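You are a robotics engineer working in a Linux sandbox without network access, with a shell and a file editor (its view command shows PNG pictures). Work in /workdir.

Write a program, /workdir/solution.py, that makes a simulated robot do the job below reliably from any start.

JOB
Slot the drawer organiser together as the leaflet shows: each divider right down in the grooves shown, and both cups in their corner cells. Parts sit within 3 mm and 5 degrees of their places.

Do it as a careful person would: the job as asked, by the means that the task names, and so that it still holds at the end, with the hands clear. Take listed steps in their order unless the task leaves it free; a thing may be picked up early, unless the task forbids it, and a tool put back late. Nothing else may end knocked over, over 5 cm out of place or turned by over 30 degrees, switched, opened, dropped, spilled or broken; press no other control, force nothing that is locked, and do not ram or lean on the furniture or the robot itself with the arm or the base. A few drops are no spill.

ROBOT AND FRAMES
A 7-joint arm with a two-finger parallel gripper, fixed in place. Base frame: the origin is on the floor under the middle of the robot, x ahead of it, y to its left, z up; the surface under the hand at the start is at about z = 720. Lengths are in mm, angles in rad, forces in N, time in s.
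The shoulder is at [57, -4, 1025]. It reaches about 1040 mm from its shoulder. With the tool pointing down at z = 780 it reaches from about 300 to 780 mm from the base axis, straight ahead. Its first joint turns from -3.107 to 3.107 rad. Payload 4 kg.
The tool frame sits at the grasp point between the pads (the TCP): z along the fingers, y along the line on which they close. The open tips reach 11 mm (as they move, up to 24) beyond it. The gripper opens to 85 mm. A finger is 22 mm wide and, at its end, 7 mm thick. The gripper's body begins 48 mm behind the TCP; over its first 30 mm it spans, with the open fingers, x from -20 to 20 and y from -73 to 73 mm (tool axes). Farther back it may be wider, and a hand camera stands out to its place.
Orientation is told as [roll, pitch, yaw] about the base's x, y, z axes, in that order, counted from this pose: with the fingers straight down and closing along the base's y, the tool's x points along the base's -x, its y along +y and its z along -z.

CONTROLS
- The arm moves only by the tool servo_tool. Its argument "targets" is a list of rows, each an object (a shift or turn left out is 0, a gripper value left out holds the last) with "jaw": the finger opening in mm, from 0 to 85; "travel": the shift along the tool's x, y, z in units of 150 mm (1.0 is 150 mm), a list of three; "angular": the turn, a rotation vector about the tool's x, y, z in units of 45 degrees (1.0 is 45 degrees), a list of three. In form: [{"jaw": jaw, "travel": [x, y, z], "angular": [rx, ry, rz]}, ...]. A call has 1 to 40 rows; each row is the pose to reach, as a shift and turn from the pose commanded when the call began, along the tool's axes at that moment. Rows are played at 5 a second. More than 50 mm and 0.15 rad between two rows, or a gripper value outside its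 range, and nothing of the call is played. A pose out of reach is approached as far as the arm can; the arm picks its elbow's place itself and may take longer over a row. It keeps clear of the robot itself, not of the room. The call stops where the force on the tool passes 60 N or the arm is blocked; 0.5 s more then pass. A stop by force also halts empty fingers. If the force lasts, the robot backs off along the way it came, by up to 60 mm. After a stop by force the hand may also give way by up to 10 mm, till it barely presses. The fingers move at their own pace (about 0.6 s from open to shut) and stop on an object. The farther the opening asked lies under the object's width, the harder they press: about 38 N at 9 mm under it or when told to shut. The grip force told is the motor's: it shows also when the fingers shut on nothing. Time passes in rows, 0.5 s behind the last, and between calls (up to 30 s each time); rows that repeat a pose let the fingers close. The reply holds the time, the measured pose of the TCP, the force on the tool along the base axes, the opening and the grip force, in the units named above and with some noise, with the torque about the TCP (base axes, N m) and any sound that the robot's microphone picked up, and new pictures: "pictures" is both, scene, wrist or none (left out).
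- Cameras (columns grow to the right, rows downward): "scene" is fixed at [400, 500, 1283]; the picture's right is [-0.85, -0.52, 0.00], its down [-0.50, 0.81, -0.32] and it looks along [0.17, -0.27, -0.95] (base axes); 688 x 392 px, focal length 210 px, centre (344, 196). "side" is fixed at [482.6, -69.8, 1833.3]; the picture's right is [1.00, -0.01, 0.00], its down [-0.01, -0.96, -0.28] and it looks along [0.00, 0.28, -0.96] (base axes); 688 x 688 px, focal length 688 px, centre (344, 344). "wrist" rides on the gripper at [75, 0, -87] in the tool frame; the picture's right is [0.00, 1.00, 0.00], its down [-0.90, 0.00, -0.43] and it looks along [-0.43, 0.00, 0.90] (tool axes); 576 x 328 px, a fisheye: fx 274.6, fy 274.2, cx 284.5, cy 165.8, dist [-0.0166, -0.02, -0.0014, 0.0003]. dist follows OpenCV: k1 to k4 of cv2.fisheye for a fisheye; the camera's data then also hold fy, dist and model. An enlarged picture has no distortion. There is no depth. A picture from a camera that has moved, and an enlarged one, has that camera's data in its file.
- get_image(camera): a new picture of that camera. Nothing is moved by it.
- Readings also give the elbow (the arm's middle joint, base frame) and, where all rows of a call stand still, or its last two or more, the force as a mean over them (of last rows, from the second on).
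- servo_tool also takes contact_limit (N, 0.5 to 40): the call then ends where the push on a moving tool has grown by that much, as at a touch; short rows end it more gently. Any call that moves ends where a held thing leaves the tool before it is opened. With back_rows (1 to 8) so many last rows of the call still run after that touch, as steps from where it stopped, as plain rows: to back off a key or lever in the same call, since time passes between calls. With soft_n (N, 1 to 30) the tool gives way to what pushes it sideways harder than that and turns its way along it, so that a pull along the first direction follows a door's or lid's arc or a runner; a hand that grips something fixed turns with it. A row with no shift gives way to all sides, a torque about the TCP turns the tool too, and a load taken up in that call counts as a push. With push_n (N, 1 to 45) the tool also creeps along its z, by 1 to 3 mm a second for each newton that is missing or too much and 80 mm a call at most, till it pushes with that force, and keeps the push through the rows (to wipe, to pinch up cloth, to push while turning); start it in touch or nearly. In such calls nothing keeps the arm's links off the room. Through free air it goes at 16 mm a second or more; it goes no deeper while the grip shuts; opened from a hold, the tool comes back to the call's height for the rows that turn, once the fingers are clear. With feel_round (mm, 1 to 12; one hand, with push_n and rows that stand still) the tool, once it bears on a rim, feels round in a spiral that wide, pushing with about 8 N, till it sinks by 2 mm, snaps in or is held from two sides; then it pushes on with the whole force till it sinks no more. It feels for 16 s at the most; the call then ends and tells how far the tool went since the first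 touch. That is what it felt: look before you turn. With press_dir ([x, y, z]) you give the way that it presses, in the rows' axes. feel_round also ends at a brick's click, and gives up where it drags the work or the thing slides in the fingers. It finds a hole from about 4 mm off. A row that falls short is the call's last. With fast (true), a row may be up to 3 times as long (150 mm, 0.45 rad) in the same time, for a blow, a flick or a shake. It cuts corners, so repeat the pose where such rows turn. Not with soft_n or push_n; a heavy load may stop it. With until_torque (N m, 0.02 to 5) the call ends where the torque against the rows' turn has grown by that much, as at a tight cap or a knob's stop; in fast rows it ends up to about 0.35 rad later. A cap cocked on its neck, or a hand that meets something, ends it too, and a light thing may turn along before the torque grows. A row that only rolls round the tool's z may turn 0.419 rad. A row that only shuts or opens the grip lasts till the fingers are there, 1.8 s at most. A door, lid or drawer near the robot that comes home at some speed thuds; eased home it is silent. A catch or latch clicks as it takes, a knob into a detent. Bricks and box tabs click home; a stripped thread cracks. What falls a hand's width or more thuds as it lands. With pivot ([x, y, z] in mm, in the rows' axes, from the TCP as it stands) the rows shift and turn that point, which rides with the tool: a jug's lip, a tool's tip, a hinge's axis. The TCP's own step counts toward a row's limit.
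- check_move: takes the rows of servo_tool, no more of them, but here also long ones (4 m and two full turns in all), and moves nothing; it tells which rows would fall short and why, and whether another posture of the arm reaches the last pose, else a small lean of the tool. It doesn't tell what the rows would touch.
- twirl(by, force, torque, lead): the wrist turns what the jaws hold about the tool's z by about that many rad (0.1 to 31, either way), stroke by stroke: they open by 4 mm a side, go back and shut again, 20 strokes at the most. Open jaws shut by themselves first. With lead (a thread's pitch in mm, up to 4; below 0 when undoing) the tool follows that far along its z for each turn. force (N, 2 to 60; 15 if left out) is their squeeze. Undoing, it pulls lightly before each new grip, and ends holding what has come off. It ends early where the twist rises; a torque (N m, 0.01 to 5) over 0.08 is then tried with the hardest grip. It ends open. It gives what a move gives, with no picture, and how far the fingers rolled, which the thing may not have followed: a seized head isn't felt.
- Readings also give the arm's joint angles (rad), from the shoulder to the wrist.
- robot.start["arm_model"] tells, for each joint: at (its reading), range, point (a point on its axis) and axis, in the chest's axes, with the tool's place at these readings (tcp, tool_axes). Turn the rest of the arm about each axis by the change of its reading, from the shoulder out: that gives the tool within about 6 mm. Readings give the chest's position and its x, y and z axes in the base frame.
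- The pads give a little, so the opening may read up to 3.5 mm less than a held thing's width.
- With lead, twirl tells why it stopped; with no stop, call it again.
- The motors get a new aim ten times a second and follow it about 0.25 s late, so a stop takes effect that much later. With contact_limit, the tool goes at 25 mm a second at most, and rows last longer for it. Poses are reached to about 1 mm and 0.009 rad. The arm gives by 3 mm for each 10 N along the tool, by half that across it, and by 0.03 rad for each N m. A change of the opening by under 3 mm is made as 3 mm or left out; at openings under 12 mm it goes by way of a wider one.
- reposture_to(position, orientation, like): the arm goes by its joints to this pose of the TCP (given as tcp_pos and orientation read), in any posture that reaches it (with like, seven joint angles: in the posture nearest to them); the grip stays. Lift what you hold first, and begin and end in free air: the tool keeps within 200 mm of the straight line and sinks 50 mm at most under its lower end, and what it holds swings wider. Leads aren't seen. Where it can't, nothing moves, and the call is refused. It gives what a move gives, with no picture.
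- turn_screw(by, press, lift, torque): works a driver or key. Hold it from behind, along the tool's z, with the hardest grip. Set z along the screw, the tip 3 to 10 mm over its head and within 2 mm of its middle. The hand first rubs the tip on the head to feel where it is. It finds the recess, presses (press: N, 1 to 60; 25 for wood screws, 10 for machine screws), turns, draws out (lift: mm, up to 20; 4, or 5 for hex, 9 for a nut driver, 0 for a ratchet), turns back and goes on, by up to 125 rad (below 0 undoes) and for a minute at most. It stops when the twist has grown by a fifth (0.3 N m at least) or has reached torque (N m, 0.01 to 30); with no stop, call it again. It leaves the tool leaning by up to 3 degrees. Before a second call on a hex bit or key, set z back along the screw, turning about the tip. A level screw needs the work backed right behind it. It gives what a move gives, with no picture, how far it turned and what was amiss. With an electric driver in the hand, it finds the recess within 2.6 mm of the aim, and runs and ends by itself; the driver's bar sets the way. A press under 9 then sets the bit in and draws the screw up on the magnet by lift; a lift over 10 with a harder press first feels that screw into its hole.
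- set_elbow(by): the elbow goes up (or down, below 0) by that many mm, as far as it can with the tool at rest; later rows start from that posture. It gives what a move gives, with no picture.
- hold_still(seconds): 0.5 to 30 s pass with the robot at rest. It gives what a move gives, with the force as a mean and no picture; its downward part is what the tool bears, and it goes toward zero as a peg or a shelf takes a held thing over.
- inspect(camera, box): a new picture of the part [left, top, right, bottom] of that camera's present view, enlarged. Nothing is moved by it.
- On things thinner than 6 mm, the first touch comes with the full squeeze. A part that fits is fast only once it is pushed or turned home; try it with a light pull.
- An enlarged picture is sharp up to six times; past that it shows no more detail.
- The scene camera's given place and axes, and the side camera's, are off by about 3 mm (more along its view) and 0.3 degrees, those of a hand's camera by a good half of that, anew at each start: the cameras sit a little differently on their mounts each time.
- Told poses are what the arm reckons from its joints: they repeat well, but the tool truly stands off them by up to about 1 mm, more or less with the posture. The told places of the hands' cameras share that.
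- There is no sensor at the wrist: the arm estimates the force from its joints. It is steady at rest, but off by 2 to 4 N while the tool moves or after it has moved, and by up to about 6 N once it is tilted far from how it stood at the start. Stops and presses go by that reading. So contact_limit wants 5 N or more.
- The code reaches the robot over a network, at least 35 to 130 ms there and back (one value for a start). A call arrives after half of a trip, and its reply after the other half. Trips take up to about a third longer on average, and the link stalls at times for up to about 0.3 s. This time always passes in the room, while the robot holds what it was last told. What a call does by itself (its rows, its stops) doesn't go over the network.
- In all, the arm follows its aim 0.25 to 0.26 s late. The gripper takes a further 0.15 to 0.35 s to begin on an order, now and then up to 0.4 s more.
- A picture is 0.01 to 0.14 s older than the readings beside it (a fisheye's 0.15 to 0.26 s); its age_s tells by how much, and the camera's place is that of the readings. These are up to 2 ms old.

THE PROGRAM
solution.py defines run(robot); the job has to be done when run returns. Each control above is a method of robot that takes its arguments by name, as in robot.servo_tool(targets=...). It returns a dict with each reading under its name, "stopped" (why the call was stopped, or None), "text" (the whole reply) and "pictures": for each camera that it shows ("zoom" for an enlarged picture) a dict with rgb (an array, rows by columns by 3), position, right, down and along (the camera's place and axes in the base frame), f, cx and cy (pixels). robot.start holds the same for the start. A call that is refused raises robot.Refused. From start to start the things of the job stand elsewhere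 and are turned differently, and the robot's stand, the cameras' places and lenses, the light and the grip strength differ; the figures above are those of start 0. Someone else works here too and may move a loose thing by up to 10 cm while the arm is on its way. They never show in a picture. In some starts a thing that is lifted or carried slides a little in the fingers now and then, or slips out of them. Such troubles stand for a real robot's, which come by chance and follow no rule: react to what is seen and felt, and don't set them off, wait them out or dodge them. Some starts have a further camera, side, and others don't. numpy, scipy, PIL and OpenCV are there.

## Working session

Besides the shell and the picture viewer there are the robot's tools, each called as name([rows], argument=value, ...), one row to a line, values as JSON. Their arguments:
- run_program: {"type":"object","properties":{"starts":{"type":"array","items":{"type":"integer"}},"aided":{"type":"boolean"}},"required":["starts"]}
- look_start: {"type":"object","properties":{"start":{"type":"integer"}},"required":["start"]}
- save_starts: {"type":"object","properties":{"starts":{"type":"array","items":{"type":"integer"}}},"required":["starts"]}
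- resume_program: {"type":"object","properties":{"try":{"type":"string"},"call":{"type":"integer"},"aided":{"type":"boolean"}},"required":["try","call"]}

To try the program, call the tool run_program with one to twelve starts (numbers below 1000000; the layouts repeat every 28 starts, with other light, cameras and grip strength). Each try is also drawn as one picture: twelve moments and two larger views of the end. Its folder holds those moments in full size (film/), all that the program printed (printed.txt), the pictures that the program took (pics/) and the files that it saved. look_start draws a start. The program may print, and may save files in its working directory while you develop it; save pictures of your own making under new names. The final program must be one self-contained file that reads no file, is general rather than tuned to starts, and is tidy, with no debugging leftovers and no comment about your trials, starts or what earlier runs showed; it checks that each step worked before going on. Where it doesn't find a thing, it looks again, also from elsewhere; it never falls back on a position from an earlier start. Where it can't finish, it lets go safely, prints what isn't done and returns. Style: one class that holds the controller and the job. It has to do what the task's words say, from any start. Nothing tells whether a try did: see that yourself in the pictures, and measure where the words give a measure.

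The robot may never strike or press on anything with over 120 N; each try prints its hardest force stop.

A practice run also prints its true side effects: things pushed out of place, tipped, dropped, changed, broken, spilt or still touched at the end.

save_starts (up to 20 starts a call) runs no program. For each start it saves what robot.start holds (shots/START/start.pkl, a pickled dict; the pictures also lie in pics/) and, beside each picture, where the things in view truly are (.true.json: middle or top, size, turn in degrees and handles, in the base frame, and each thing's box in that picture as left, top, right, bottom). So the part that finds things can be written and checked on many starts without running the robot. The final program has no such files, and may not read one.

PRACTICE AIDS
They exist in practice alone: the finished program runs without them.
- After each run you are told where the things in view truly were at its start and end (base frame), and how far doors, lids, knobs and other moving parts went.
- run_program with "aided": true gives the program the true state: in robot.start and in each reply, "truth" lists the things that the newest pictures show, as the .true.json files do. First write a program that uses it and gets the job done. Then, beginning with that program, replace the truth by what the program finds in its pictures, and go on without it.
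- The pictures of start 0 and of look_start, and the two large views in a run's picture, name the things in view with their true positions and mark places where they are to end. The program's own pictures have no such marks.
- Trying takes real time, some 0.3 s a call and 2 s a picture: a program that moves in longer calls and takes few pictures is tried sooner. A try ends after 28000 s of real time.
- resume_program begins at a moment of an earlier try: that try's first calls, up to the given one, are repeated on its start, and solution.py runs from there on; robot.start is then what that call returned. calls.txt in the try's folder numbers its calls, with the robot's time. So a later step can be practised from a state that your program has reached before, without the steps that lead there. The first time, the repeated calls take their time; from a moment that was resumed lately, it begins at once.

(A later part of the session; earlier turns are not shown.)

```bash
cd /workdir && sed -n 1,420p dev/main.py
```

```text
"""Slots the drawer organiser together: long, cross and short dividers, then the cups.

Things are found by matching box models of the kit to the edges in the hand camera's pictures.
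Poses are 4 x 4 matrices in mm.  A thing's frame sits in the middle of its top, x along its length.
"""
from itertools import product
from types import SimpleNamespace as Record

import cv2
import numpy as np
from scipy.ndimage import gaussian_filter1d
from scipy.spatial.transform import Rotation

QUARTER = np.pi / 2
inv = np.linalg.inv
norm = np.linalg.norm


class Organiser:
    SIZE = {'board': (780, 286, 12), 'tray': (360, 208, 45), 'long': (345, 10, 40), 'cross': (192, 8, 40),
            'short': (60, 6, 40), 'cup': (52, 52, 54)}
    GROOVES = ((-115, 3.45), (-60, 3.45), (-5, 3.45), (50.2, 4.7), (112.1, 4.7))   # place, half width
    RAIL = 33.0                              # the long dividers' distance from the tray's middle
    BOARD_TINT = (-0.015, -0.21)             # log red / green and log blue / green in white light
    FLOOR, BOARD_TOP, BENCH = -40, -45, -57  # heights from the tray's rim
    LEVELS = (BENCH, BOARD_TOP, FLOOR, -20, 0)      # what a part may lie on; -20 is a notch's bottom
    RIM = 777                                # about where the rim is in the base frame

    # The leaflet's steps in the tray's frame (x towards the wide grooves): kind, x, y, turn.
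    PLAN = (('long', 0, -33, 0), ('long', 0, 33, 0),
            ('cross', 50.2, 0, QUARTER), ('cross', 112.1, 0, QUARTER),
            ('short', -115, 66.2, QUARTER), ('short', -60, 66.2, QUARTER), ('short', -5, 66.2, QUARTER),
            ('short', -60, 0, QUARTER), ('short', -115, -66.2, QUARTER),
            ('cup', 143.1, 66, 0), ('cup', 143.1, -66, 0))
    # The kit board's holders: the first places to look for a divider.
    HOLDERS = (('long', 0, 134, 0), ('long', 0, -134, 0),
               ('cross', -228, 0, QUARTER), ('cross', 228, 0, QUARTER),
               ('short', -280, 60, QUARTER), ('short', -280, -54.5, QUARTER), ('short', 280, 60, QUARTER),
               ('short', 280, -54.5, QUARTER), ('short', 335, -54.5, QUARTER))
    # Going in, how far a part's second end trails the first, and how far the part sways to find its grooves.
    ENTRY = {'long': (14, 2), 'cross': (12, 1.7), 'short': (9, 1.4), 'cup': (7, 1.4)}
    # Where the jaws can span a part lengthwise (the larger dividers by their notches): middle, width, play.
    SPAN = {'long': (81.15, 52.5, 2.5), 'cross': (0, 54.5, 4.5), 'short': (0, 60, 7), 'cup': (0, 52, 10)}

    SHOULDER = np.array([60.0, 0.0, 1025.0])
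    HAND_LENGTH, ARM_LENGTH = 309.5, 722.0   # wrist centre to TCP; usable shoulder to wrist centre
    DOWN = np.diag([-1.0, 1.0, -1.0, 1.0])
    VIEW_SIGMA = (0.3, 0.3, 0.3, 0.001, 0.001, 0.001)

    def __init__(self, robot):
        self.robot = robot
        self.note(robot.start)
        self.aim = self.tool
        self.models = {kind: self.build_model(kind) for kind in self.SIZE}
        self.random = np.random.default_rng(0)
        self.mount_error = np.eye(4)
        self.mounts = []
        self.cast = np.zeros(2)
        self.tray = self.board = None
        self.parts = []
        self.missed = None                   # where a part has gone missing, in the tray's frame
        self.just_found = None               # a part that several views have shown a moment ago
        self.balked = []                     # poses that the arm failed to reach
        self.held = self.grasp = None
        self.hold = np.eye(4)                # the held part's pose in the tool's frame
        self.first_hold = np.eye(4)          # the same, as it was picked
        self.drift = np.eye(4)               # takes the arm's told poses to where the last view shows them

    # ------------------------------------------------------------------ geometry

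    @staticmethod
    def pose(x=0.0, y=0.0, z=0.0, rx=0.0, ry=0.0, rz=0.0):
        T = np.eye(4)
        T[:3, :3] = Rotation.from_rotvec([rx, ry, rz]).as_matrix()
        T[:3, 3] = x, y, z
        return T

    @staticmethod
    def poses(twists):
        T = np.tile(np.eye(4), (len(twists), 1, 1))
        T[:, :3, :3] = Rotation.from_rotvec(twists[:, 3:]).as_matrix()
        T[:, :3, 3] = twists[:, :3]
        return T

    @staticmethod
    def twist(T):
        return np.r_[T[:3, 3], Rotation.from_matrix(T[:3, :3]).as_rotvec()]

    def alike(self, A, B, shift, turn):
        change = self.twist(inv(A) @ B)
        return norm(change[:3]) < shift and norm(change[3:]) < turn

    @staticmethod
    def carry(T, points):
        """The points moved by a pose, or by each of a stack of poses."""
        return points @ np.swapaxes(T[..., :3, :3], -1, -2) + T[..., None, :3, 3]

    @staticmethod
    def inside(boxes, points, margin=0.0):
        p = points[:, None]
        return ((p > boxes[:, :, 0] - margin) & (p < boxes[:, :, 1] + margin)).all(2).any(1)

    @staticmethod
    def distance(boxes, points):
        p = points[:, None]
        return norm(np.maximum(np.maximum(boxes[:, :, 0] - p, p - boxes[:, :, 1]), 0), axis=2).min(initial=99)

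    @staticmethod
    def corners(boxes):
        return np.reshape(boxes, (-1, 3, 2))[:, range(3), list(np.ndindex(2, 2, 2))].reshape(-1, 3)

    @staticmethod
    def between(half, gaps):
        """The stretches of -half .. half that the gaps (middle, half width) leave."""
        ends = [-half] + [mid + side * width for mid, width in gaps for side in (-1, 1)] + [half]
        return list(zip(ends[::2], ends[1::2]))

    def block(self, kind):
        length, width, height = self.SIZE[kind]
        return [(-length / 2, length / 2), (-width / 2, width / 2), (-height, 0)]

    def boxes(self, kind):
        x, y, z = self.block(kind)
        if kind == 'board':
            boxes = [[x, y, z]]
            for side in (-1, 1):
                boxes += [[(side * 181, side * 193), (-73, 73), (0, 8)], [(-126, 126), (side * 105, side * 112), (0, 8)]]
            for (part, u, v, turn), side, end in product(self.HOLDERS, (-1, 1), (-1, 1)):
                place, half, thickness = {'long': (150, 12, 3), 'cross': (70, 12, 6), 'short': (0, 15, 6)}[part]
                along = end * place + np.array([-half, half])
                across = side * (self.SIZE[part][1] / 2 + 0.8 + np.array([0, thickness]))
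                boxes += [[u + across, v + along, (0, 12)] if turn else [u + along, v + across, (0, 12)]]
        elif kind == 'tray':
            rails = [(-self.RAIL, 5.55), (self.RAIL, 5.55)]
            boxes = [[x, y, (z[0], self.FLOOR)]]
            for side in (-1, 1):
                boxes += [[x, (side * 96.7, side * y[1]), z], [(side * 172.8, side * x[1]), y, z]]
                boxes += [[rib, (side * 94, side * 97), z] for rib in self.between(173, self.GROOVES)]
                boxes += [[(side * 170.1, side * 173), rib, z] for rib in self.between(97, rails)]
        elif kind == 'long':
            boxes = [[stretch, y, z] for stretch in self.between(x[1], self.GROOVES)]
            boxes += [[(mid - w, mid + w), (-2.65, 2.65), z] for mid, w in self.GROOVES[:3]]
            boxes += [[(mid - w, mid + w), y, (z[0], z[0] / 2)] for mid, w in self.GROOVES[3:]]
        elif kind == 'cross':
            boxes = [[leg, y, z] for leg in self.between(x[1], [(-self.RAIL, 5.75), (self.RAIL, 5.75)])]
            boxes += [[x, y, (z[0] / 2, 0)]]
        elif kind == 'cup':
            boxes = [[x, y, (z[0], z[0] + 3)]]
            for wall in ((x[0], x[0] + 3), (x[1] - 3, x[1])):
                boxes += [[x, wall, z], [wall, y, z]]
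        else:
            boxes = [[x, y, z]]
        return np.unique(np.sort(np.array(boxes, float), axis=2), axis=0)

    def edges(self, boxes, spacing, bevel=0.13):
        """Points on the convex edges of a union of boxes, with each edge's direction and two face normals."""
        axes = np.eye(3)
        rows = []
        for box in boxes:
            for a in range(3):
                b, c = (a + 1) % 3, (a + 2) % 3
                length = box[a, 1] - box[a, 0]
                count = int(np.ceil(spacing(length)))
                for share in (np.arange(count) + 0.5) / count:
                    for i, j in np.ndindex(2, 2):
                        point = axes[a] * (box[a, 0] + share * length) + axes[b] * box[b, i] + axes[c] * box[c, j]
                        rows.append((point, axes[a], axes[b] * (2 * i - 1), axes[c] * (2 * j - 1)))
        point, way, n1, n2 = np.array(rows).transpose(1, 0, 2)
        filled = sum(self.inside(boxes, point + 0.05 * (i * n1 + j * n2) + 0.013 * way).astype(int)
                     for i in (-1, 1) for j in (-1, 1))
        keep = filled == 1
        return Record(point=(point - bevel * (n1 + n2))[keep], way=way[keep], n1=n1[keep], n2=n2[keep])

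    def build_model(self, kind):
        boxes, block = self.boxes(kind), np.array([self.block(kind)], float)
        outline = self.edges(block, lambda length: length ** 0.5 / 1.5)
        if kind in ('cup', 'tray'):
            rim = (outline.point[:, 2] > -1) & (outline.way[:, 2] == 0)
            wall = 3 if kind == 'cup' else 10
            up = np.tile([0.0, 0.0, 1.0], (rim.sum(), 1))
            inner = outline.point[rim] - (wall - 0.26) * (outline.n1 + outline.n2 - [0, 0, 1])[rim]
            for name, more in (('point', inner), ('way', outline.way[rim]), ('n1', up), ('n2', up)):
                setattr(outline, name, np.r_[getattr(outline, name), more])
        core = block[0, :, 0] + np.random.default_rng(1).uniform(0.12, 0.88, (24, 3)) * self.SIZE[kind]
        if kind == 'cup':
            core = inner + 1.5 * (inner / np.abs(inner).max(1, keepdims=True))
        edges = self.edges(boxes, lambda length: length / 2.5, 0.13 if kind in ('cup', 'tray') else 0.04)
        return Record(boxes=boxes, edges=edges, outline=outline, core=core)

    def centred(self, kind, T):
        """The pose of a part whose middle stands at T."""
        return T @ self.pose(z=self.SIZE[kind][2] / 2)

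    def middle(self, part):
        return part.T @ self.pose(z=-self.SIZE[part.kind][2] / 2)

    def lies(self, kind):
        """The ways a part can lie on a level top: quarter turns from upright, the turn, and its middle's height."""
        turns = [(0, 0, 0), (1, QUARTER, 0), (1, -QUARTER, 0), (0 if kind == 'short' else 2, np.pi, 0)]
        turns += [(1, 0, QUARTER), (1, 0, -QUARTER)] * (kind == 'cup')
        turns = [(rank, self.pose(rx=rx, ry=ry)) for rank, rx, ry in turns]
        return [(rank, turn, np.abs(turn[2, :3]) @ self.SIZE[kind] / 2) for rank, turn in turns]

    def things(self, but):
        return [self.board, self.tray] + [part for part in self.parts if part is not but]

    def contacts(self, part, T, margin):
        """The places where the part, if it stood at T, would be within margin of the bench or another thing."""
        model = self.models[part.kind]
        own = self.carry(T, model.edges.point)
        found = [own[own[:, 2] < self.RIM + self.BENCH + margin]]
        for thing in self.things(part):
            other = self.models[thing.kind]
            theirs = self.carry(thing.T, other.edges.point)
            found += [own[self.inside(other.boxes, self.carry(inv(thing.T), own), margin)],
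                      theirs[self.inside(model.boxes, self.carry(inv(T), theirs), margin)]]
        return np.concatenate(found)

    def footing(self, part, T, margin, points):
        """How far the points lie inside the area between the part's contacts, as seen from above."""
        support = self.contacts(part, T, margin)[:, :2].astype(np.float32)
        if len(support) < 3:
            return -np.inf
        return min(cv2.pointPolygonTest(cv2.convexHull(support), (x, y), True) for x, y, _ in points)

    def at_rest(self, part):
        """True if the part could lie as it seems to: borne by other things, and going through none."""
        return not len(self.contacts(part, part.T, -2.5)) and self.footing(part, part.T, 4, [self.middle(part)[:3, 3]]) > -6

    @staticmethod
    def tip_length(gap):
        return 24 - (gap / 2 - 5) ** 2 / 108

    def hand_boxes(self, gap):
        half, tip = gap / 2, self.tip_length(gap)
        finger = [((-11, 11), (half, half + 7), (tip - 38, tip)),
                  ((-7.5, 7.5), (half + 7, half + 14), (tip - 38, tip - 6)),
                  ((-20, 20), (half + 1, half + 17), (tip - 62, tip - 38.5)),
                  ((-15, 15), (half + 17, half + 33), (tip - 62, tip - 44)),
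                  ((-20, 20), (half + 20, min(half + 48, 73)), (-78, tip - 56))]
        boxes = [(x, (side * y[0], side * y[1]), z) for x, y, z in finger for side in (-1, 1)]
        boxes += [((-20, 20), (-73, 73), (-85, -50)), ((-58, 43), (-45, 45), (-260, -82)),
                  ((43, 98), (-45, 45), (-170, -80))]
        return np.sort(np.array(boxes, float), axis=2)

    # ------------------------------------------------------------------ arm

    def note(self, reply):
        self.reply = reply
        self.tool = self.DOWN.copy()
        self.tool[:3, :3] = Rotation.from_euler('xyz', reply['orientation']).as_matrix() @ self.DOWN[:3, :3]
        self.tool[:3, 3] = reply['tcp_pos']
        self.gap = reply['finger_gap']

    def play(self, path, jaw=None, **options):
        """Runs the tool through the poses, one a row.  False if it was stopped."""
        for first in range(0, len(path), 24):
            rows = []
            for T in path[first:first + 24]:
                step = self.twist(inv(self.aim) @ T)
                rows.append({'travel': list(step[:3] / 150), 'angular': list(step[3:] / (np.pi / 4))})
                if jaw is not None:
                    rows[-1]['jaw'] = float(jaw)
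            self.note(self.robot.servo_tool(targets=rows, pictures='none', **options))
            self.aim = self.tool if self.reply['stopped'] else T
            if self.reply['stopped']:
                return False
        return True

    def bearing(self, T):
        x, y = T[:2, 3] - self.SHOULDER[:2]
        return np.arctan2(y, x)

    @staticmethod
    def heading(T):
        """The tool's turn about the vertical, whatever its lean."""
        return np.arctan2(-T[0, 1] - T[1, 0], T[1, 1] - T[0, 0])

    def wrist_angle(self, T):
        """About what the last joint reads at that pose."""
        return (self.heading(T) - self.bearing(T)) % (2 * np.pi) - np.pi

    def stretch(self, T):
        return norm(T[:3, 3] - self.HAND_LENGTH * T[:3, 2] - self.SHOULDER)

    def within_reach(self, T):
        """The pose, drawn towards the robot as far as it would straighten the elbow."""
        arm = (T[:3, 3] - self.HAND_LENGTH * T[:3, 2] - self.SHOULDER)[:2]
        return self.pose(*(-arm / norm(arm) * max(self.stretch(T) - self.ARM_LENGTH - 6, 0))) @ T

    def line(self, start, goal, step):
        """Poses from start to goal, easing in and out, turning the way that the last joint allows."""
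        turn = (self.heading(goal) - self.heading(start) + np.pi) % (2 * np.pi) - np.pi
        last_joint = self.reply['joint angles'][6] + turn - self.bearing(goal) + self.bearing(start)
        turn += 2 * np.pi * round((self.wrist_angle(goal) - last_joint) / (2 * np.pi)) * (abs(turn) > 0.3)
        first, last = (self.twist(T @ self.DOWN @ self.pose(rz=-self.heading(T))) for T in (start, goal))  # place, lean
        change = last - first
        count = int(np.ceil(1.5 * max(norm(change[:3]) / step, (abs(turn) + norm(change[3:])) / 0.14, 0.1)))
        shares = np.arange(1, count + 1) / count
        return [self.pose(*first + share * change) @ self.pose(rz=self.heading(start) + share * turn) @ self.DOWN
                for share in shares ** 2 * (3 - 2 * shares)]

    def move(self, *goals, jaw=None, step=45):
        """Through free air by way of the goals.  False if it did not get there."""
        self.aim = self.tool
        path = []
        for goal in goals:
            path += self.line(path[-1] if path else self.aim, goal, step)
        if not self.play([self.within_reach(T) for T in path + [goals[-1]]], jaw):
            return False
        return self.alike(self.aim, self.tool, 10, 0.1)

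    def feel(self, goal, force):
        """Slowly towards the goal, ending at a touch.  True if it got there."""
        return self.play(self.line(self.aim, goal, 6), contact_limit=force)

    def grip(self, jaw):
        self.play([self.aim] * 3, jaw)

    def raised(self, T, height):
        return self.pose(z=height) @ T

    def lowest(self, T):
        """The height of the lowest point of the hand and its load, with the tool at that pose."""
        points = self.corners(self.hand_boxes(self.gap))
        if self.held:
            points = np.r_[points, self.carry(self.hold, self.corners(self.block(self.held.kind)))]
        return self.carry(T, points)[:, 2].min()

    def twisted(self):
        """True in a posture that leaves some joint too little room for the job."""
        _, shoulder, upper_arm, _, forearm, wrist, _ = self.reply['joint angles']
        return min(shoulder, wrist) < 0 or max(abs(upper_arm), abs(forearm)) > QUARTER

    def unwind(self, bearing):
        """High up and near the robot, takes the posture that suits the job."""
        high = lambda angle, turn: self.pose(rz=angle) @ self.pose(480, 0, 1090, rz=turn) @ self.DOWN
        goal = high(bearing, np.pi)
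        if self.twisted():
            self.move(high(self.bearing(self.tool), self.heading(self.tool) - self.bearing(self.tool)))
        if self.twisted():
            try:
                self.note(self.robot.reposture_to(position=list(goal[:3, 3]), orientation=[0, 0, self.heading(goal)],
                                                  like=[bearing, 0.3, 0, 1.4, 0, 1.4, 0]))
            except self.robot.Refused:
                pass
        self.move(goal)

    def travel(self, goal, jaw=None):
        """Up, across above the kit, and down to the goal.  False if it was stopped."""
        start = self.tool
        if norm(goal[:2, 3] - start[:2, 3]) < 12 and norm(self.twist(inv(start) @ goal)[3:]) < 0.2:
            return self.move(goal, jaw=jaw, step=20)
        level = self.RIM + 32 + (0.08 * self.SIZE[self.held.kind][0] if self.held else 0)
        rise, drop = (max(level - self.lowest(T), 0) for T in (start, goal))
        dip = level - 8 - min(self.lowest(T) for T in self.line(self.raised(start, rise), self.raised(goal, drop), 45))
        rise, drop = rise + max(dip, 0), drop + max(dip, 0)
        if rise > 1 and not self.move(self.raised(start, rise), step=25):
            return False
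        if self.twisted() and goal[2, 2] < -0.8:
            self.unwind(self.bearing(goal))
        goals = [self.raised(goal, drop), goal] if drop > 1 else [goal]
        if self.move(*goals, jaw=jaw, step=30 if self.held else 45):
            return True
        if not self.reply['stopped'] or 'blocked' in self.reply['stopped']:
            self.balked.append(goal)
            self.move(self.raised(self.tool, max(level + 40 - self.lowest(self.tool), 0)), step=25)
            self.unwind(self.bearing(goal))
        return False

    def told(self, T):
        """The pose to ask of the arm for the tool to stand at T as the views show things."""
        return inv(self.drift) @ T

    # ------------------------------------------------------------------ pictures

    def make_view(self, picture):
        told = np.eye(4)
        told[:3] = np.stack([picture[key] for key in ('right', 'down', 'along', 'position')], axis=1)
        told[:3, :3] = Rotation.from_matrix(told[:3, :3]).as_matrix()
        rgb = np.asarray(picture['rgb'], np.float32)
        light = np.log(cv2.GaussianBlur(rgb, (0, 0), 0.8) + 4)
        height, width = rgb.shape[:2]
        view = Record(told=told, T=told, lens=picture, sharp=cv2.GaussianBlur(rgb, (0, 0), 0.6),
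                      tint=light[..., ::2] - light[..., 1:2], usable=np.zeros((height, width), np.uint8))
        view.usable[3:-3, 3:-3] = 1
        gx, gy = (cv2.Sobel(np.log(view.sharp + 20), cv2.CV_32F, *order) / 8 for order in ((1, 0), (0, 1)))
        xx, yy, xy = (gx * gx).sum(2), (gy * gy).sum(2), (gx * gy).sum(2)
        view.field = np.dstack([xx - yy, 2 * xy]) / (xx + yy + 0.035 ** 2)[..., None]
        return view

    def look(self, box=None):
        """A picture from the hand camera, or that box of it enlarged, with the hand and dark corners masked."""
        if box:
            view = self.make_view(self.robot.inspect(camera='wrist', box=box)['pictures']['zoom'])
        else:
            view = self.make_view(self.robot.get_image(camera='wrist')['pictures']['wrist'])
        self.mounts.append(self.twist(inv(self.tool) @ view.told))
        turn = Rotation.from_rotvec(np.array(self.mounts)[:, 3:]).mean().as_rotvec()
        view.tool = view.told @ inv(self.pose(*np.mean(self.mounts, axis=0)[:3], *turn))
        view.T = view.told @ self.mount_error
        rows, columns = np.indices(view.usable.shape)
        if not box:
            view.usable[np.hypot(rows - rows.mean(), columns - columns.mean()) > 0.485 * columns.shape[1]] = 0
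        hand = np.zeros_like(view.usable)
        for piece in [*self.hand_boxes(self.gap)[:10], ((-20, 20), (-20, 20), (-60, -50 if self.gap > 15 else -10))]:
            self.paint(hand, view, self.carry(view.tool, self.corners(piece)))
        view.usable[cv2.dilate(hand, np.ones((7, 7), np.uint8)) > 0] = 0
        return view

    @staticmethod
    def image_of(lens, points):
        """Pixels of points that are given in the camera's frame."""
        x, y, z = np.moveaxis(points, -1, 0)
        if 'dist' in lens:
            radius = np.hypot(x, y) + 1e-9
            angle = np.minimum(np.arctan2(radius, z), 1.5)
            scale = angle * np.polyval(np.r_[lens['dist'][::-1], 1], angle * angle) / radius
        else:
            scale = 1 / np.maximum(z, 1)
```

```bash
cd /workdir && sed -n 420,830p dev/main.py
```

```text
            scale = 1 / np.maximum(z, 1)
        return np.stack([lens['cx'] + lens['f'] * scale * x,
                         lens['cy'] + lens.get('fy', lens['f']) * scale * y], axis=-1)

    def project(self, view, points):
        return self.image_of(view.lens, (points - view.T[:3, 3]) @ view.T[:3, :3])

    @staticmethod
    def sample(image, pixels):
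        """The image at the nearest pixels; beyond its border, at the border."""
        columns, rows = np.moveaxis(np.rint(pixels).astype(int), -1, 0)
        return image[np.clip(rows, 0, image.shape[0] - 1), np.clip(columns, 0, image.shape[1] - 1)]

    def paint(self, mask, view, points):
        cv2.fillConvexPoly(mask, cv2.convexHull(np.rint(self.project(view, points)).astype(np.int32)), 1)

    def cover(self, view, things, margin):
        """The pixels that these things take up."""
        mask = np.zeros_like(view.usable)
        for thing in things:
            for box in self.models[thing.kind].boxes:
                cuts = np.linspace(*box[0], int((box[0, 1] - box[0, 0]) / 50) + 2)
                for piece in zip(cuts, cuts[1:]):
                    self.paint(mask, view, self.carry(thing.T, self.corners([piece, box[1], box[2]])))
        return cv2.dilate(mask, np.ones((2 * margin + 1,) * 2, np.uint8)) > 0

    def colour(self, view, kind):
        """How much each pixel looks like the tray's yellow, the cups' white or the dividers' brown, from 0 to 1."""
        red, blue = np.moveaxis(view.tint - self.cast, -1, 0)
        if kind == 'tray':
            lit = (view.usable > 0) & (view.sharp.min(2) > 25)
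            low, high = np.percentile((red - blue)[lit], (50, 85))
            return np.clip((red - blue - low) / (high - low + 1e-3), 0, 1) * lit
        if kind == 'cup':
            return cv2.dilate(np.clip((blue - 0.6 * np.abs(red - 0.02) + 0.19) / 0.06, 0, 1), np.ones((3, 3), np.uint8))
        shade = 4.9 - np.log(np.minimum(view.sharp[..., 1], 130) + 4)      # bamboo turns brownish in the shade
        return np.clip((red + 0.25 * blue - 0.14 * shade - 0.085) / 0.06, 0, 1)

    # ------------------------------------------------------------------ fitting

    def in_sight(self, view, thing):
        """Indices of the thing's edge points that the view shows."""
        edges = self.models[thing.kind].edges
        points = self.carry(thing.T, edges.point)
        chosen = np.flatnonzero(self.sample(view.usable, self.project(view, points)))
        for other in filter(None, self.things(thing) + [thing]):
            start = self.carry(inv(other.T), points[chosen])
            ray = self.carry(inv(other.T), view.T[None, :3, 3]) - start
            ray = ray / norm(ray, axis=1, keepdims=True) + 1e-9
            boxes = self.models[other.kind].boxes + np.array([0.2, -0.2])
            ends = (boxes - start[:, None, :, None]) / ray[:, None, :, None]
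            chosen = chosen[~(ends.max(3).min(2) > np.maximum(ends.min(3).max(2), 0)).any(1)]
        return chosen

    def match(self, view, thing, chosen, reach):
        """Seeks each edge point's edge in the picture, up to reach pixels across it.

        Gives the offsets, their weights, and their slopes for twists of the thing and of the camera."""
        edges = self.models[thing.kind].edges
        to_camera = inv(view.T) @ thing.T
        points = self.carry(to_camera, edges.point[chosen])
        pixels = self.image_of(view.lens, points)
        zoom = view.lens['f'] / 275
        slopes = np.stack([self.image_of(view.lens, points + 0.01 * e) - pixels for e in np.eye(3)], axis=2) / 0.01 / zoom
        along = np.einsum('nij,nj->ni', slopes, edges.way[chosen] @ to_camera[:3, :3].T)
        length = norm(along, axis=1)
        along /= length[:, None] + 1e-9
        across = along[:, ::-1] * [-1, 1]
        steps = np.arange(-reach - 1, reach + 1.01, 0.25)

        def scan(image, shifts):
            grids = [pixels[:, None] + zoom * (shift * along[:, None] + steps[:, None] * across[:, None]) for shift in shifts]
            return np.mean([cv2.remap(image, grid.astype(np.float32), None, cv2.INTER_CUBIC) for grid in grids], axis=0)

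        profile = scan(view.sharp, (-0.8, 0.8))
        if zoom > 2:                         # rounded edges are shaded; the hue changes right at the outline
            profile = np.dstack([profile, 300 * scan(view.tint, (-2, -1, 0, 1, 2))[..., 0]])
        push = np.einsum('ni,nij->nj', across, slopes)
        own = push @ to_camera[:3, :3]
        change = profile[:, 4:] - profile[:, :-4]
        rise = norm(change, axis=2)
        if thing.kind in ('tray', 'cup') and thing.T[2, 2] > 0.9:       # a rim is brighter than what lies beside it
            normal = (edges.n1 + edges.n2)[chosen]
            outwards = (own * normal)[:, :2].sum(1) * (normal[:, 2] > 0)
            rise[change.sum(2) * outwards[:, None] > 0] = 0
        before, rise, after, steps = rise[:, :-2], rise[:, 1:-1], rise[:, 2:], steps[3:-3]
        merit = np.where((rise > before) & (rise >= after), rise, 0) * np.exp(-(steps / reach) ** 2)
        best = np.arange(len(chosen)), merit.argmax(1)
        offset = steps[best[1]] + (before - after)[best] / (8 * (before + after - 2 * rise)[best] - 1e-6)
        weight = np.clip((rise[best] - 4) / 16, 0, 1) * (merit[best] > 0) * np.clip(length * 2.5, 0, 1)
        return (np.clip(offset, -reach - 1, reach + 1), weight,
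                np.c_[own, np.cross(edges.point[chosen], own)], -np.c_[push, np.cross(points, push)])

    def fit(self, views, free, anchors=(), view_sigma=None, mount_sigma=None, reaches=(4, 2.5, 1.5, 1.5)):
        """Moves the free things (thing, sigmas) till their edges lie on those in the views.

        With view_sigma each camera pose gives too, and with mount_sigma the camera's place on the hand.
        Each thing gets a quality: the share of its edges in sight that were met."""
        things = [thing for thing, _ in free] + list(anchors)
        movers = things[:len(free)] + list(views)
        sigmas = [sigma for _, sigma in free] + [view_sigma] * len(views) + [mount_sigma]
        stiffness = np.concatenate([np.full(6, 1e14) if s is None else np.array(s, float) ** -2 for s in sigmas])
        starts = [mover.T for mover in movers]
        state = np.zeros(len(stiffness))
        sight = [(v, t, self.in_sight(view, thing)) for v, view in enumerate(views) for t, thing in enumerate(things)]
        sight = [entry for entry in sight if len(entry[2])]
        for thing in things:
            thing.quality, thing.seen = 0.0, 0
        if not sight:
            return
        for reach in reaches:
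            rows = []
            for v, t, chosen in sight:
                offset, weight, by_thing, by_camera = self.match(views[v], things[t], chosen, reach)
                slopes = np.zeros((len(chosen), len(sigmas), 6))
                slopes[:, len(free) + v] = slopes[:, -1] = by_camera
                if t < len(free):
                    slopes[:, t] = by_thing
                rows.append((offset, weight, slopes.reshape(len(chosen), -1), np.full(len(chosen), t)))
            offset, weight, slopes, owner = (np.concatenate(column) for column in zip(*rows))
            trust = weight = weight * (1.5 / reach) ** 2
            for _ in range(5):
                weighted = slopes.T * trust
                step = np.linalg.solve(weighted @ slopes + np.diag(stiffness), weighted @ offset - stiffness * state)
                miss = offset - slopes @ step
                trust = weight / (1 + (miss / (0.3 * reach)) ** 2)
            state += step
            changes = self.poses(state.reshape(-1, 6))
            for i, mover in enumerate(movers):
                mover.T = starts[i] @ (changes[i] if i < len(free) else changes[-1] @ changes[i])
        self.mount_error = self.mount_error @ changes[-1]
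        for t, thing in enumerate(things):
            mine = owner == t
            thing.seen = int(mine.sum())
            met = ((np.abs(miss) < 0.7) & (weight > 0.1))[mine]
            ways = self.models[thing.kind].edges.way[np.concatenate([np.zeros(0, int)] + [c for _, i, c in sight if i == t])]
            lengthwise = ways[:, 0] != 0
            thing.quality = (met.sum() + 4 * met[~lengthwise].sum()) / max(len(met) + 4 * (~lengthwise).sum(), 1)

    def likeness(self, kind, candidates, layers):
        """How well each candidate pose's outline lies on edges, and its body on the right colour."""
        model = self.models[kind]
        outline = model.outline
        edge = edges_seen = body = body_seen = 0
        for view, field, colour in layers:
            to_camera = inv(view.T) @ candidates
            points = self.carry(to_camera, outline.point)
            pixels = self.image_of(view.lens, points)
            x, y = np.moveaxis(self.image_of(view.lens, self.carry(to_camera, outline.point + outline.way)) - pixels, -1, 0)
            ray = inv(to_camera)[:, None, :3, 3] - outline.point
            shown = (((ray * outline.n1).sum(2) > 0) | ((ray * outline.n2).sum(2) > 0)) * self.sample(view.usable, pixels)
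            found = self.sample(field, pixels)
            edge += (shown * ((y * y - x * x) * found[..., 0] - 2 * x * y * found[..., 1]) / (x * x + y * y + 0.01)).sum(1)
            edges_seen += shown.sum(1)
            pixels = self.image_of(view.lens, self.carry(to_camera, model.core))
            shown = self.sample(view.usable, pixels)
            body += (shown * self.sample(colour, pixels)).sum(1)
            body_seen += shown.sum(1)
        return edge / (edges_seen + 0.15 * len(outline.point)) + 0.5 * body / (body_seen + 3)

    def climb(self, kind, seeds, views, spread, colours, keep):
        """Random hill climbing from the best seeds, coarse to fine.  Gives poses, best first."""
        for blur, scale, count in ((3, 1, keep), (2, 0.6, keep // 2), (1.2, 0.3, keep // 4), (0.6, 0.12, keep // 8)):
            layers = [(view, cv2.GaussianBlur(view.field, (0, 0), blur) * (1 + 0.4 * blur), colour)
                      for view, colour in zip(views, colours)]
            scores = np.concatenate([self.likeness(kind, seeds[i:i + 2000], layers) for i in range(0, len(seeds), 2000)])
            order = np.argsort(-scores)[:max(count, 1)]
            seeds, scores = seeds[order], scores[order]
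            tries = max(24, 300 // len(seeds))
            for _ in range(4):
                twists = self.random.normal(size=(len(seeds) * tries, 6)) * spread * scale
                twists *= self.random.uniform(size=twists.shape) < 0.6
                twists[::tries] = 0
                trials = np.repeat(seeds, tries, axis=0) @ self.poses(twists)
                scores = self.likeness(kind, trials, layers).reshape(-1, tries)
                seeds = trials[scores.argmax(1) + tries * np.arange(len(seeds))]
                scores = scores.max(1)
        return seeds[np.argsort(-scores)]

    # ------------------------------------------------------------------ finding the tray

    def spot_tray(self, views):
        """The likeliest pose of the tray anywhere before the robot, its y pointing away from the robot."""
        seeds = self.poses(self.random.uniform([150, -700, self.RIM, 0, 0, 0], [850, 700, self.RIM, 0, 0, np.pi], (25000, 6)))
        colours = [self.colour(view, 'tray') for view in views]
        T = self.climb('tray', seeds, views, np.array([14, 14, 3, 0, 0, 0.07]), colours, keep=160)[0]
        return T if T[:2, 1] @ T[:2, 3] > 0 else T @ self.pose(rz=np.pi)

    def over(self, x, y, height, turn):
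        """The tool pointing down over a place in the tray's frame; at turn 0 the camera is on its -x side."""
        return self.tray.T @ self.pose(x, y, height, rz=turn) @ self.DOWN

    def viewpoint(self, x, y, height, turn):
        """The same, swung about that place towards the robot till it is in reach."""
        T, place = self.over(x, y, height, turn), self.pose(*self.over(x, y, 0, 0)[:3, 3])
        swing = place @ self.pose(rz=self.bearing(place)) @ self.pose(ry=-0.03) @ self.pose(rz=-self.bearing(place)) @ inv(place)
        for _ in range(30):
            if self.stretch(T) < self.ARM_LENGTH - 20:
                break
            T = swing @ T
        return T

    def find_tray(self):
        likely = self.bearing(self.spot_tray([self.make_view(self.robot.start['pictures']['scene']), self.look()]))
        self.unwind(likely)
        for bearing in (likely, 0.5, 0, 1, -0.5, -1):
            self.move(self.pose(rz=bearing) @ self.pose(560, 0, 1080, rz=np.pi) @ self.DOWN @ self.pose(ry=0.25), jaw=85)
            view = self.look()
            self.tray = Record(kind='tray', T=self.spot_tray([view]))
            self.fit([view], [(self.tray, (9, 9, 9, 1e-5, 1e-5, 0.05))])
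            if self.tray.quality > 0.4:
                return
        raise RuntimeError('the tray was not found')

    def survey(self):
        """Views from several sides fix the tray and the camera's place on the hand, and show the parts."""
        views = []
        for x, y, height, turn in ((0, 50, 250, -QUARTER), (230, 60, 160, -QUARTER), (130, 0, 160, np.pi),
                                   (-130, 0, 160, np.pi), (-230, 60, 160, -QUARTER)):
            self.move(self.viewpoint(x, y, height, turn), jaw=85)
            views.append(self.look())
        self.calibrate(views)
        self.board = Record(kind='board', T=self.tray.T @ self.pose(z=self.BOARD_TOP))
        self.balance(views)
        self.find_parts(views)

    def calibrate(self, views):
        """Fits the tray and the camera's mount; the uneven grooves tell which way round the tray is."""
        guess, fits = self.pose(z=self.RIM - self.tray.T[2, 3]) @ self.tray.T, []
        for turn in (0, np.pi):
            for shift in ((0, 0), (3, 0), (-3, 0), (0, 3), (0, -3)):
                self.tray.T, self.mount_error = guess @ self.pose(*shift, rz=turn), np.eye(4)
                for view in views:
                    view.T = view.told
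                self.fit(views, [(self.tray, (9, 9, 0.3, 1e-5, 1e-5, 0.05))], view_sigma=self.VIEW_SIGMA,
                         mount_sigma=(2, 2, 2, 0.004, 0.004, 0.004), reaches=(6, 4, 2.5, 1.5, 1.5))
                fits.append((self.tray.quality, self.tray.T, self.mount_error, [view.T for view in views]))
        self.tray.quality, self.tray.T, self.mount_error, cameras = max(fits, key=lambda fit: fit[0])
        for view, T in zip(views, cameras):
            view.T = T
        if self.tray.quality < 0.5:
            raise RuntimeError('the tray does not look as expected')

    def balance(self, views):
        """Reads the camera's colour cast off the bare board."""
        bare = self.carry(self.tray.T, np.array([(side * x, y, self.BOARD_TOP) for side in (-1, 1)
                                                 for x in range(260, 380, 10) for y in (-125, -115, -5, 5, 115)]))
        tints = []
        for view in views:
            pixels = self.project(view, bare)
            tints += list(self.sample(view.tint, pixels)[self.sample(view.usable, pixels) > 0])
        self.cast = np.median(tints, axis=0) - self.BOARD_TINT

    # ------------------------------------------------------------------ finding the parts

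    def colour_share(self, part, views):
        shares = []
        for view in views:
            pixels = self.project(view, self.carry(part.T, self.models[part.kind].core))
            shares += list(self.sample(self.colour(view, part.kind), pixels)[self.sample(view.usable, pixels) > 0])
        return sum(shares) / (len(shares) + 1)

    def refine(self, part, views, sigma, shifts=(0,)):
        """Fits the part from some places along its length, a long one both ways round.  True if it is there."""
        start, fits = part.T, []
        for shift in shifts:
            for turn in (0, np.pi)[:1 + (part.kind == 'long')]:
                part.T = start @ self.pose(shift, rz=turn)
                self.fit(views, [(part, sigma)])
                fits.append((part.quality, part.T))
            if max(quality for quality, _ in fits) > 0.8:
                break
        part.quality, part.T = max(fits, key=lambda fit: fit[0])
        enough = 0.55 if part.kind == 'cup' and part is not self.held else 0.47
        if part.quality > enough and part.seen > 20 and self.colour_share(part, views) > 0.5:
            return True
        part.T = start
        return False

    def guesses(self, kind, views, colours, middle, fallen):
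        """Random poses of a part, on or near some level top, where the views show its colour round that place."""
        count, levels = (30000, self.LEVELS) if fallen else (6000, self.LEVELS[:2])
        twists, tilts = np.zeros((2, 10 * count, 6))
        twists[:, :2] = middle + self.random.uniform(-100, 100, (len(twists), 2))
        twists[:, 5] = self.random.uniform(-np.pi, np.pi, len(twists))
        spread = (0.5, min(25 / self.SIZE[kind][0], 0.5)) if fallen else (0.15 * (kind == 'cup'),) * 2
        tilts[:, 3:5] = self.random.normal(size=(len(tilts), 2)) * spread * (self.random.uniform(size=(len(tilts), 2)) < 0.6)
        lies = np.array([turn for _, turn, _ in self.lies(kind)[:None if fallen else 1]])
        middles = self.poses(twists) @ self.poses(tilts) @ self.random.choice(lies, len(twists))
        middles[:, 2, 3] = self.random.choice(levels, len(twists)) + np.abs(middles[:, 2, :3]) @ self.SIZE[kind] / 2
        middles = self.tray.T @ middles
        votes = seen = 0
        for view, colour in zip(views, colours):
            pixels = self.project(view, self.carry(middles, np.outer((-0.25, 0, 0.25), (self.SIZE[kind][0], 0, 0))))
            shown = self.sample(view.usable, pixels).astype(int)
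            filled = cv2.dilate(colour, np.ones((31, 31) if kind == 'cup' else (5, 5), np.uint8))
            votes, seen = votes + (shown * self.sample(filled, pixels)).sum(1), seen + shown.sum(1)
        return self.centred(kind, middles[votes > 0.6 * seen][:count])

    def candidates(self, kind, views, colours, middle, fallen):
        """Likely poses of a part within 100 mm of that place in the tray's frame."""
        seeds = self.guesses(kind, views, colours, middle, fallen)
        swing = min(8 / self.SIZE[kind][0], 0.15)
        spread = np.array((6, 5, 5, 0.12, swing, swing) if fallen or kind == 'cup' else (8, 4, 2, 0, 0, swing))
        return self.climb(kind, seeds, views, spread, colours, keep=240 if fallen else 64) if len(seeds) > 100 else []

    def best_fit(self, kind, poses, views, fallen):
        """The part that fits the views best, starting from these poses and either way up, or None."""
        sigma = (3, 3, 3, 0.1, 0.1, 0.1) if fallen or kind == 'cup' else (5, 3, 2, 0.01, 0.01, 0.05)
        flips = [turn for rank, turn, _ in self.lies(kind) if rank == 0 or fallen and (rank == 2 or kind == 'cup')]
        found, tried = [], []
        for T in poses:
            middle = self.middle(Record(kind=kind, T=T))
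            if any(norm(middle[:3, 3] - other) < 3 for other in tried):
                continue
            tried.append(middle[:3, 3])
            options = [Record(kind=kind, T=self.centred(kind, middle @ flip), step=None, fallen=fallen) for flip in flips]
            if kind == 'cup' and fallen:
                for part in options:
                    self.fit(views, [(part, sigma)])
                options = [max(options, key=lambda part: self.openness(part, views))]
            for part in options:
                if self.refine(part, views, sigma, (0, -4, 4)) and self.place_of(part)[1] < 200:
                    self.settle(part, views)
                    part.quality *= min(part.seen / len(self.models[kind].edges.point), 1) if fallen else 1
                    part.quality *= 1 if self.at_rest(part) else 0.72
                    if fallen or part.quality > 0.47:
                        found.append(part)
        return max(found, key=lambda part: part.quality, default=None)

    def settle(self, part, views):
        """Lays a part that is nearly flat on a level top down on it, unless the views speak against that."""
        middle = inv(self.tray.T) @ self.middle(part)
        upright = np.abs(middle[2, :3]) == np.abs(middle[2, :3]).max()
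        normal = middle[:3, :3] @ (upright * np.sign(middle[2, :3]))
        sink = min(np.array(self.LEVELS) + upright @ self.SIZE[part.kind] / 2 - middle[2, 3], key=abs)
        if normal[2] > 0.985 and abs(sink) < 4:
            middle[:3, :3] = self.pose(0, 0, 0, *np.cross(normal, (0, 0, 1)))[:3, :3] @ middle[:3, :3]
            flat = Record(kind=part.kind, T=self.centred(part.kind, self.raised(self.tray.T @ middle, sink)))
            self.fit(views, [(flat, np.r_[3 - 2.9 * upright, 0.001 + 0.05 * upright])])
            if flat.quality > part.quality - 0.06:
                part.T, part.quality = flat.T, max(flat.quality, part.quality)

    def openness(self, cup, views):
        """Evidence that the cup is open where its pose says: the edges inside its rim that show, less the others."""
        points, evidence = self.models['cup'].edges.point, 0
        for view in views:
            ray = self.carry(inv(cup.T), view.T[None, :3, 3])[0]
            chosen = self.in_sight(view, cup)
            chosen = chosen[np.abs(points[chosen, :2]).max(1) < 24]
            if len(chosen) and ray[2] > 0.15 * norm(ray):
                offset, weight, _, _ = self.match(view, cup, chosen, 1.5)
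                evidence += ray[2] / norm(ray) * (weight * (np.abs(offset) < 1) - 0.25).sum()
        return evidence

    def without_known(self, view):
        """A copy of the view in which the edges of the things known so far are masked."""
        known = np.zeros_like(view.usable)
        for thing in [self.tray] + self.parts:
            points = self.models[thing.kind].edges.point[self.in_sight(view, thing)]
            columns, rows = np.rint(self.project(view, self.carry(thing.T, points))).astype(int).T
            known[rows, columns] = 1
        known = cv2.dilate(known, np.ones((3, 3), np.uint8))
        field = view.field * (1 - cv2.dilate(known, np.ones((3, 3), np.uint8)))[..., None]
        return Record(**{**vars(view), 'field': field, 'usable': view.usable * (1 - known)})

    def seek(self, kind, views, near, fallen=False, tiles=18, hint=None):
        """The likeliest part of that kind that is not known yet, sought outwards from a place in the tray's frame."""
        colours = [self.colour(view, kind) * np.where(self.cover(view, self.parts, 2), 0.7 * fallen, 1) for view in views]
        views = [self.without_known(view) for view in views]
        middles = sorted(product(range(-450, 451, 180), (-170, 0, 170)), key=lambda tile: norm(np.subtract(tile, near)))
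        found = list(filter(None, [hint and self.best_fit(kind, [hint.T], views, fallen)]))
        for middle in [near] + middles[:tiles]:
            poses = self.candidates(kind, views, colours, middle, fallen)
            found += filter(None, [self.best_fit(kind, poses, views, fallen)])
            if found and (found[-1].quality > 0.75 or not fallen):
                break
        return max(found, key=lambda part: part.quality, default=None)

    def find_parts(self, views):
        empty = []
        for kind, x, y, turn in self.HOLDERS:
            part = Record(kind=kind, T=self.tray.T @ self.pose(x, y, self.BOARD_TOP + 40, rz=turn), step=None, fallen=False)
            if self.refine(part, views, (3, 2, 0.5, 0.005, 0.005, 0.02)):
                self.parts.append(part)
            else:
                empty.append((kind, (x, y)))
        for kind, near in empty + [('cup', (-370, 60)), ('cup', (370, 60))]:
            self.parts += filter(None, [self.seek(kind, views, near)])

    def follow_tray(self, view):
        """Seeks the tray round its old place; if it has been shifted, its parts have gone along."""
        seeds = self.tray.T @ self.poses(self.random.uniform(-1, 1, (8000, 6)) * [110, 110, 0, 0, 0, 0.4])
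        T = self.climb('tray', seeds, [view], np.array([8, 8, 0, 0, 0, 0.04]), [self.colour(view, 'tray')], keep=80)[0]
        before, self.tray.T = self.tray.T, T
        self.fit([view], [(self.tray, (5, 5, 0.01, 1e-5, 1e-5, 0.03))])
        if self.tray.quality < 0.6:
            self.tray.T = before
        for part in self.parts:
            if part.step:
                part.T = self.tray.T @ inv(before) @ part.T

    def observe(self):
        """A new view, brought onto the tray where it shows enough of it."""
        view = self.look()
        expected = view.T
        if self.held:
            self.held.T = view.tool @ self.hold
        self.fit([view], [], [self.tray], view_sigma=(0.5, 0.5, 0.5, 0.001, 0.001, 0.001))
        if self.tray.quality < 0.45 or self.tray.seen < 120:
            view.T = expected
```

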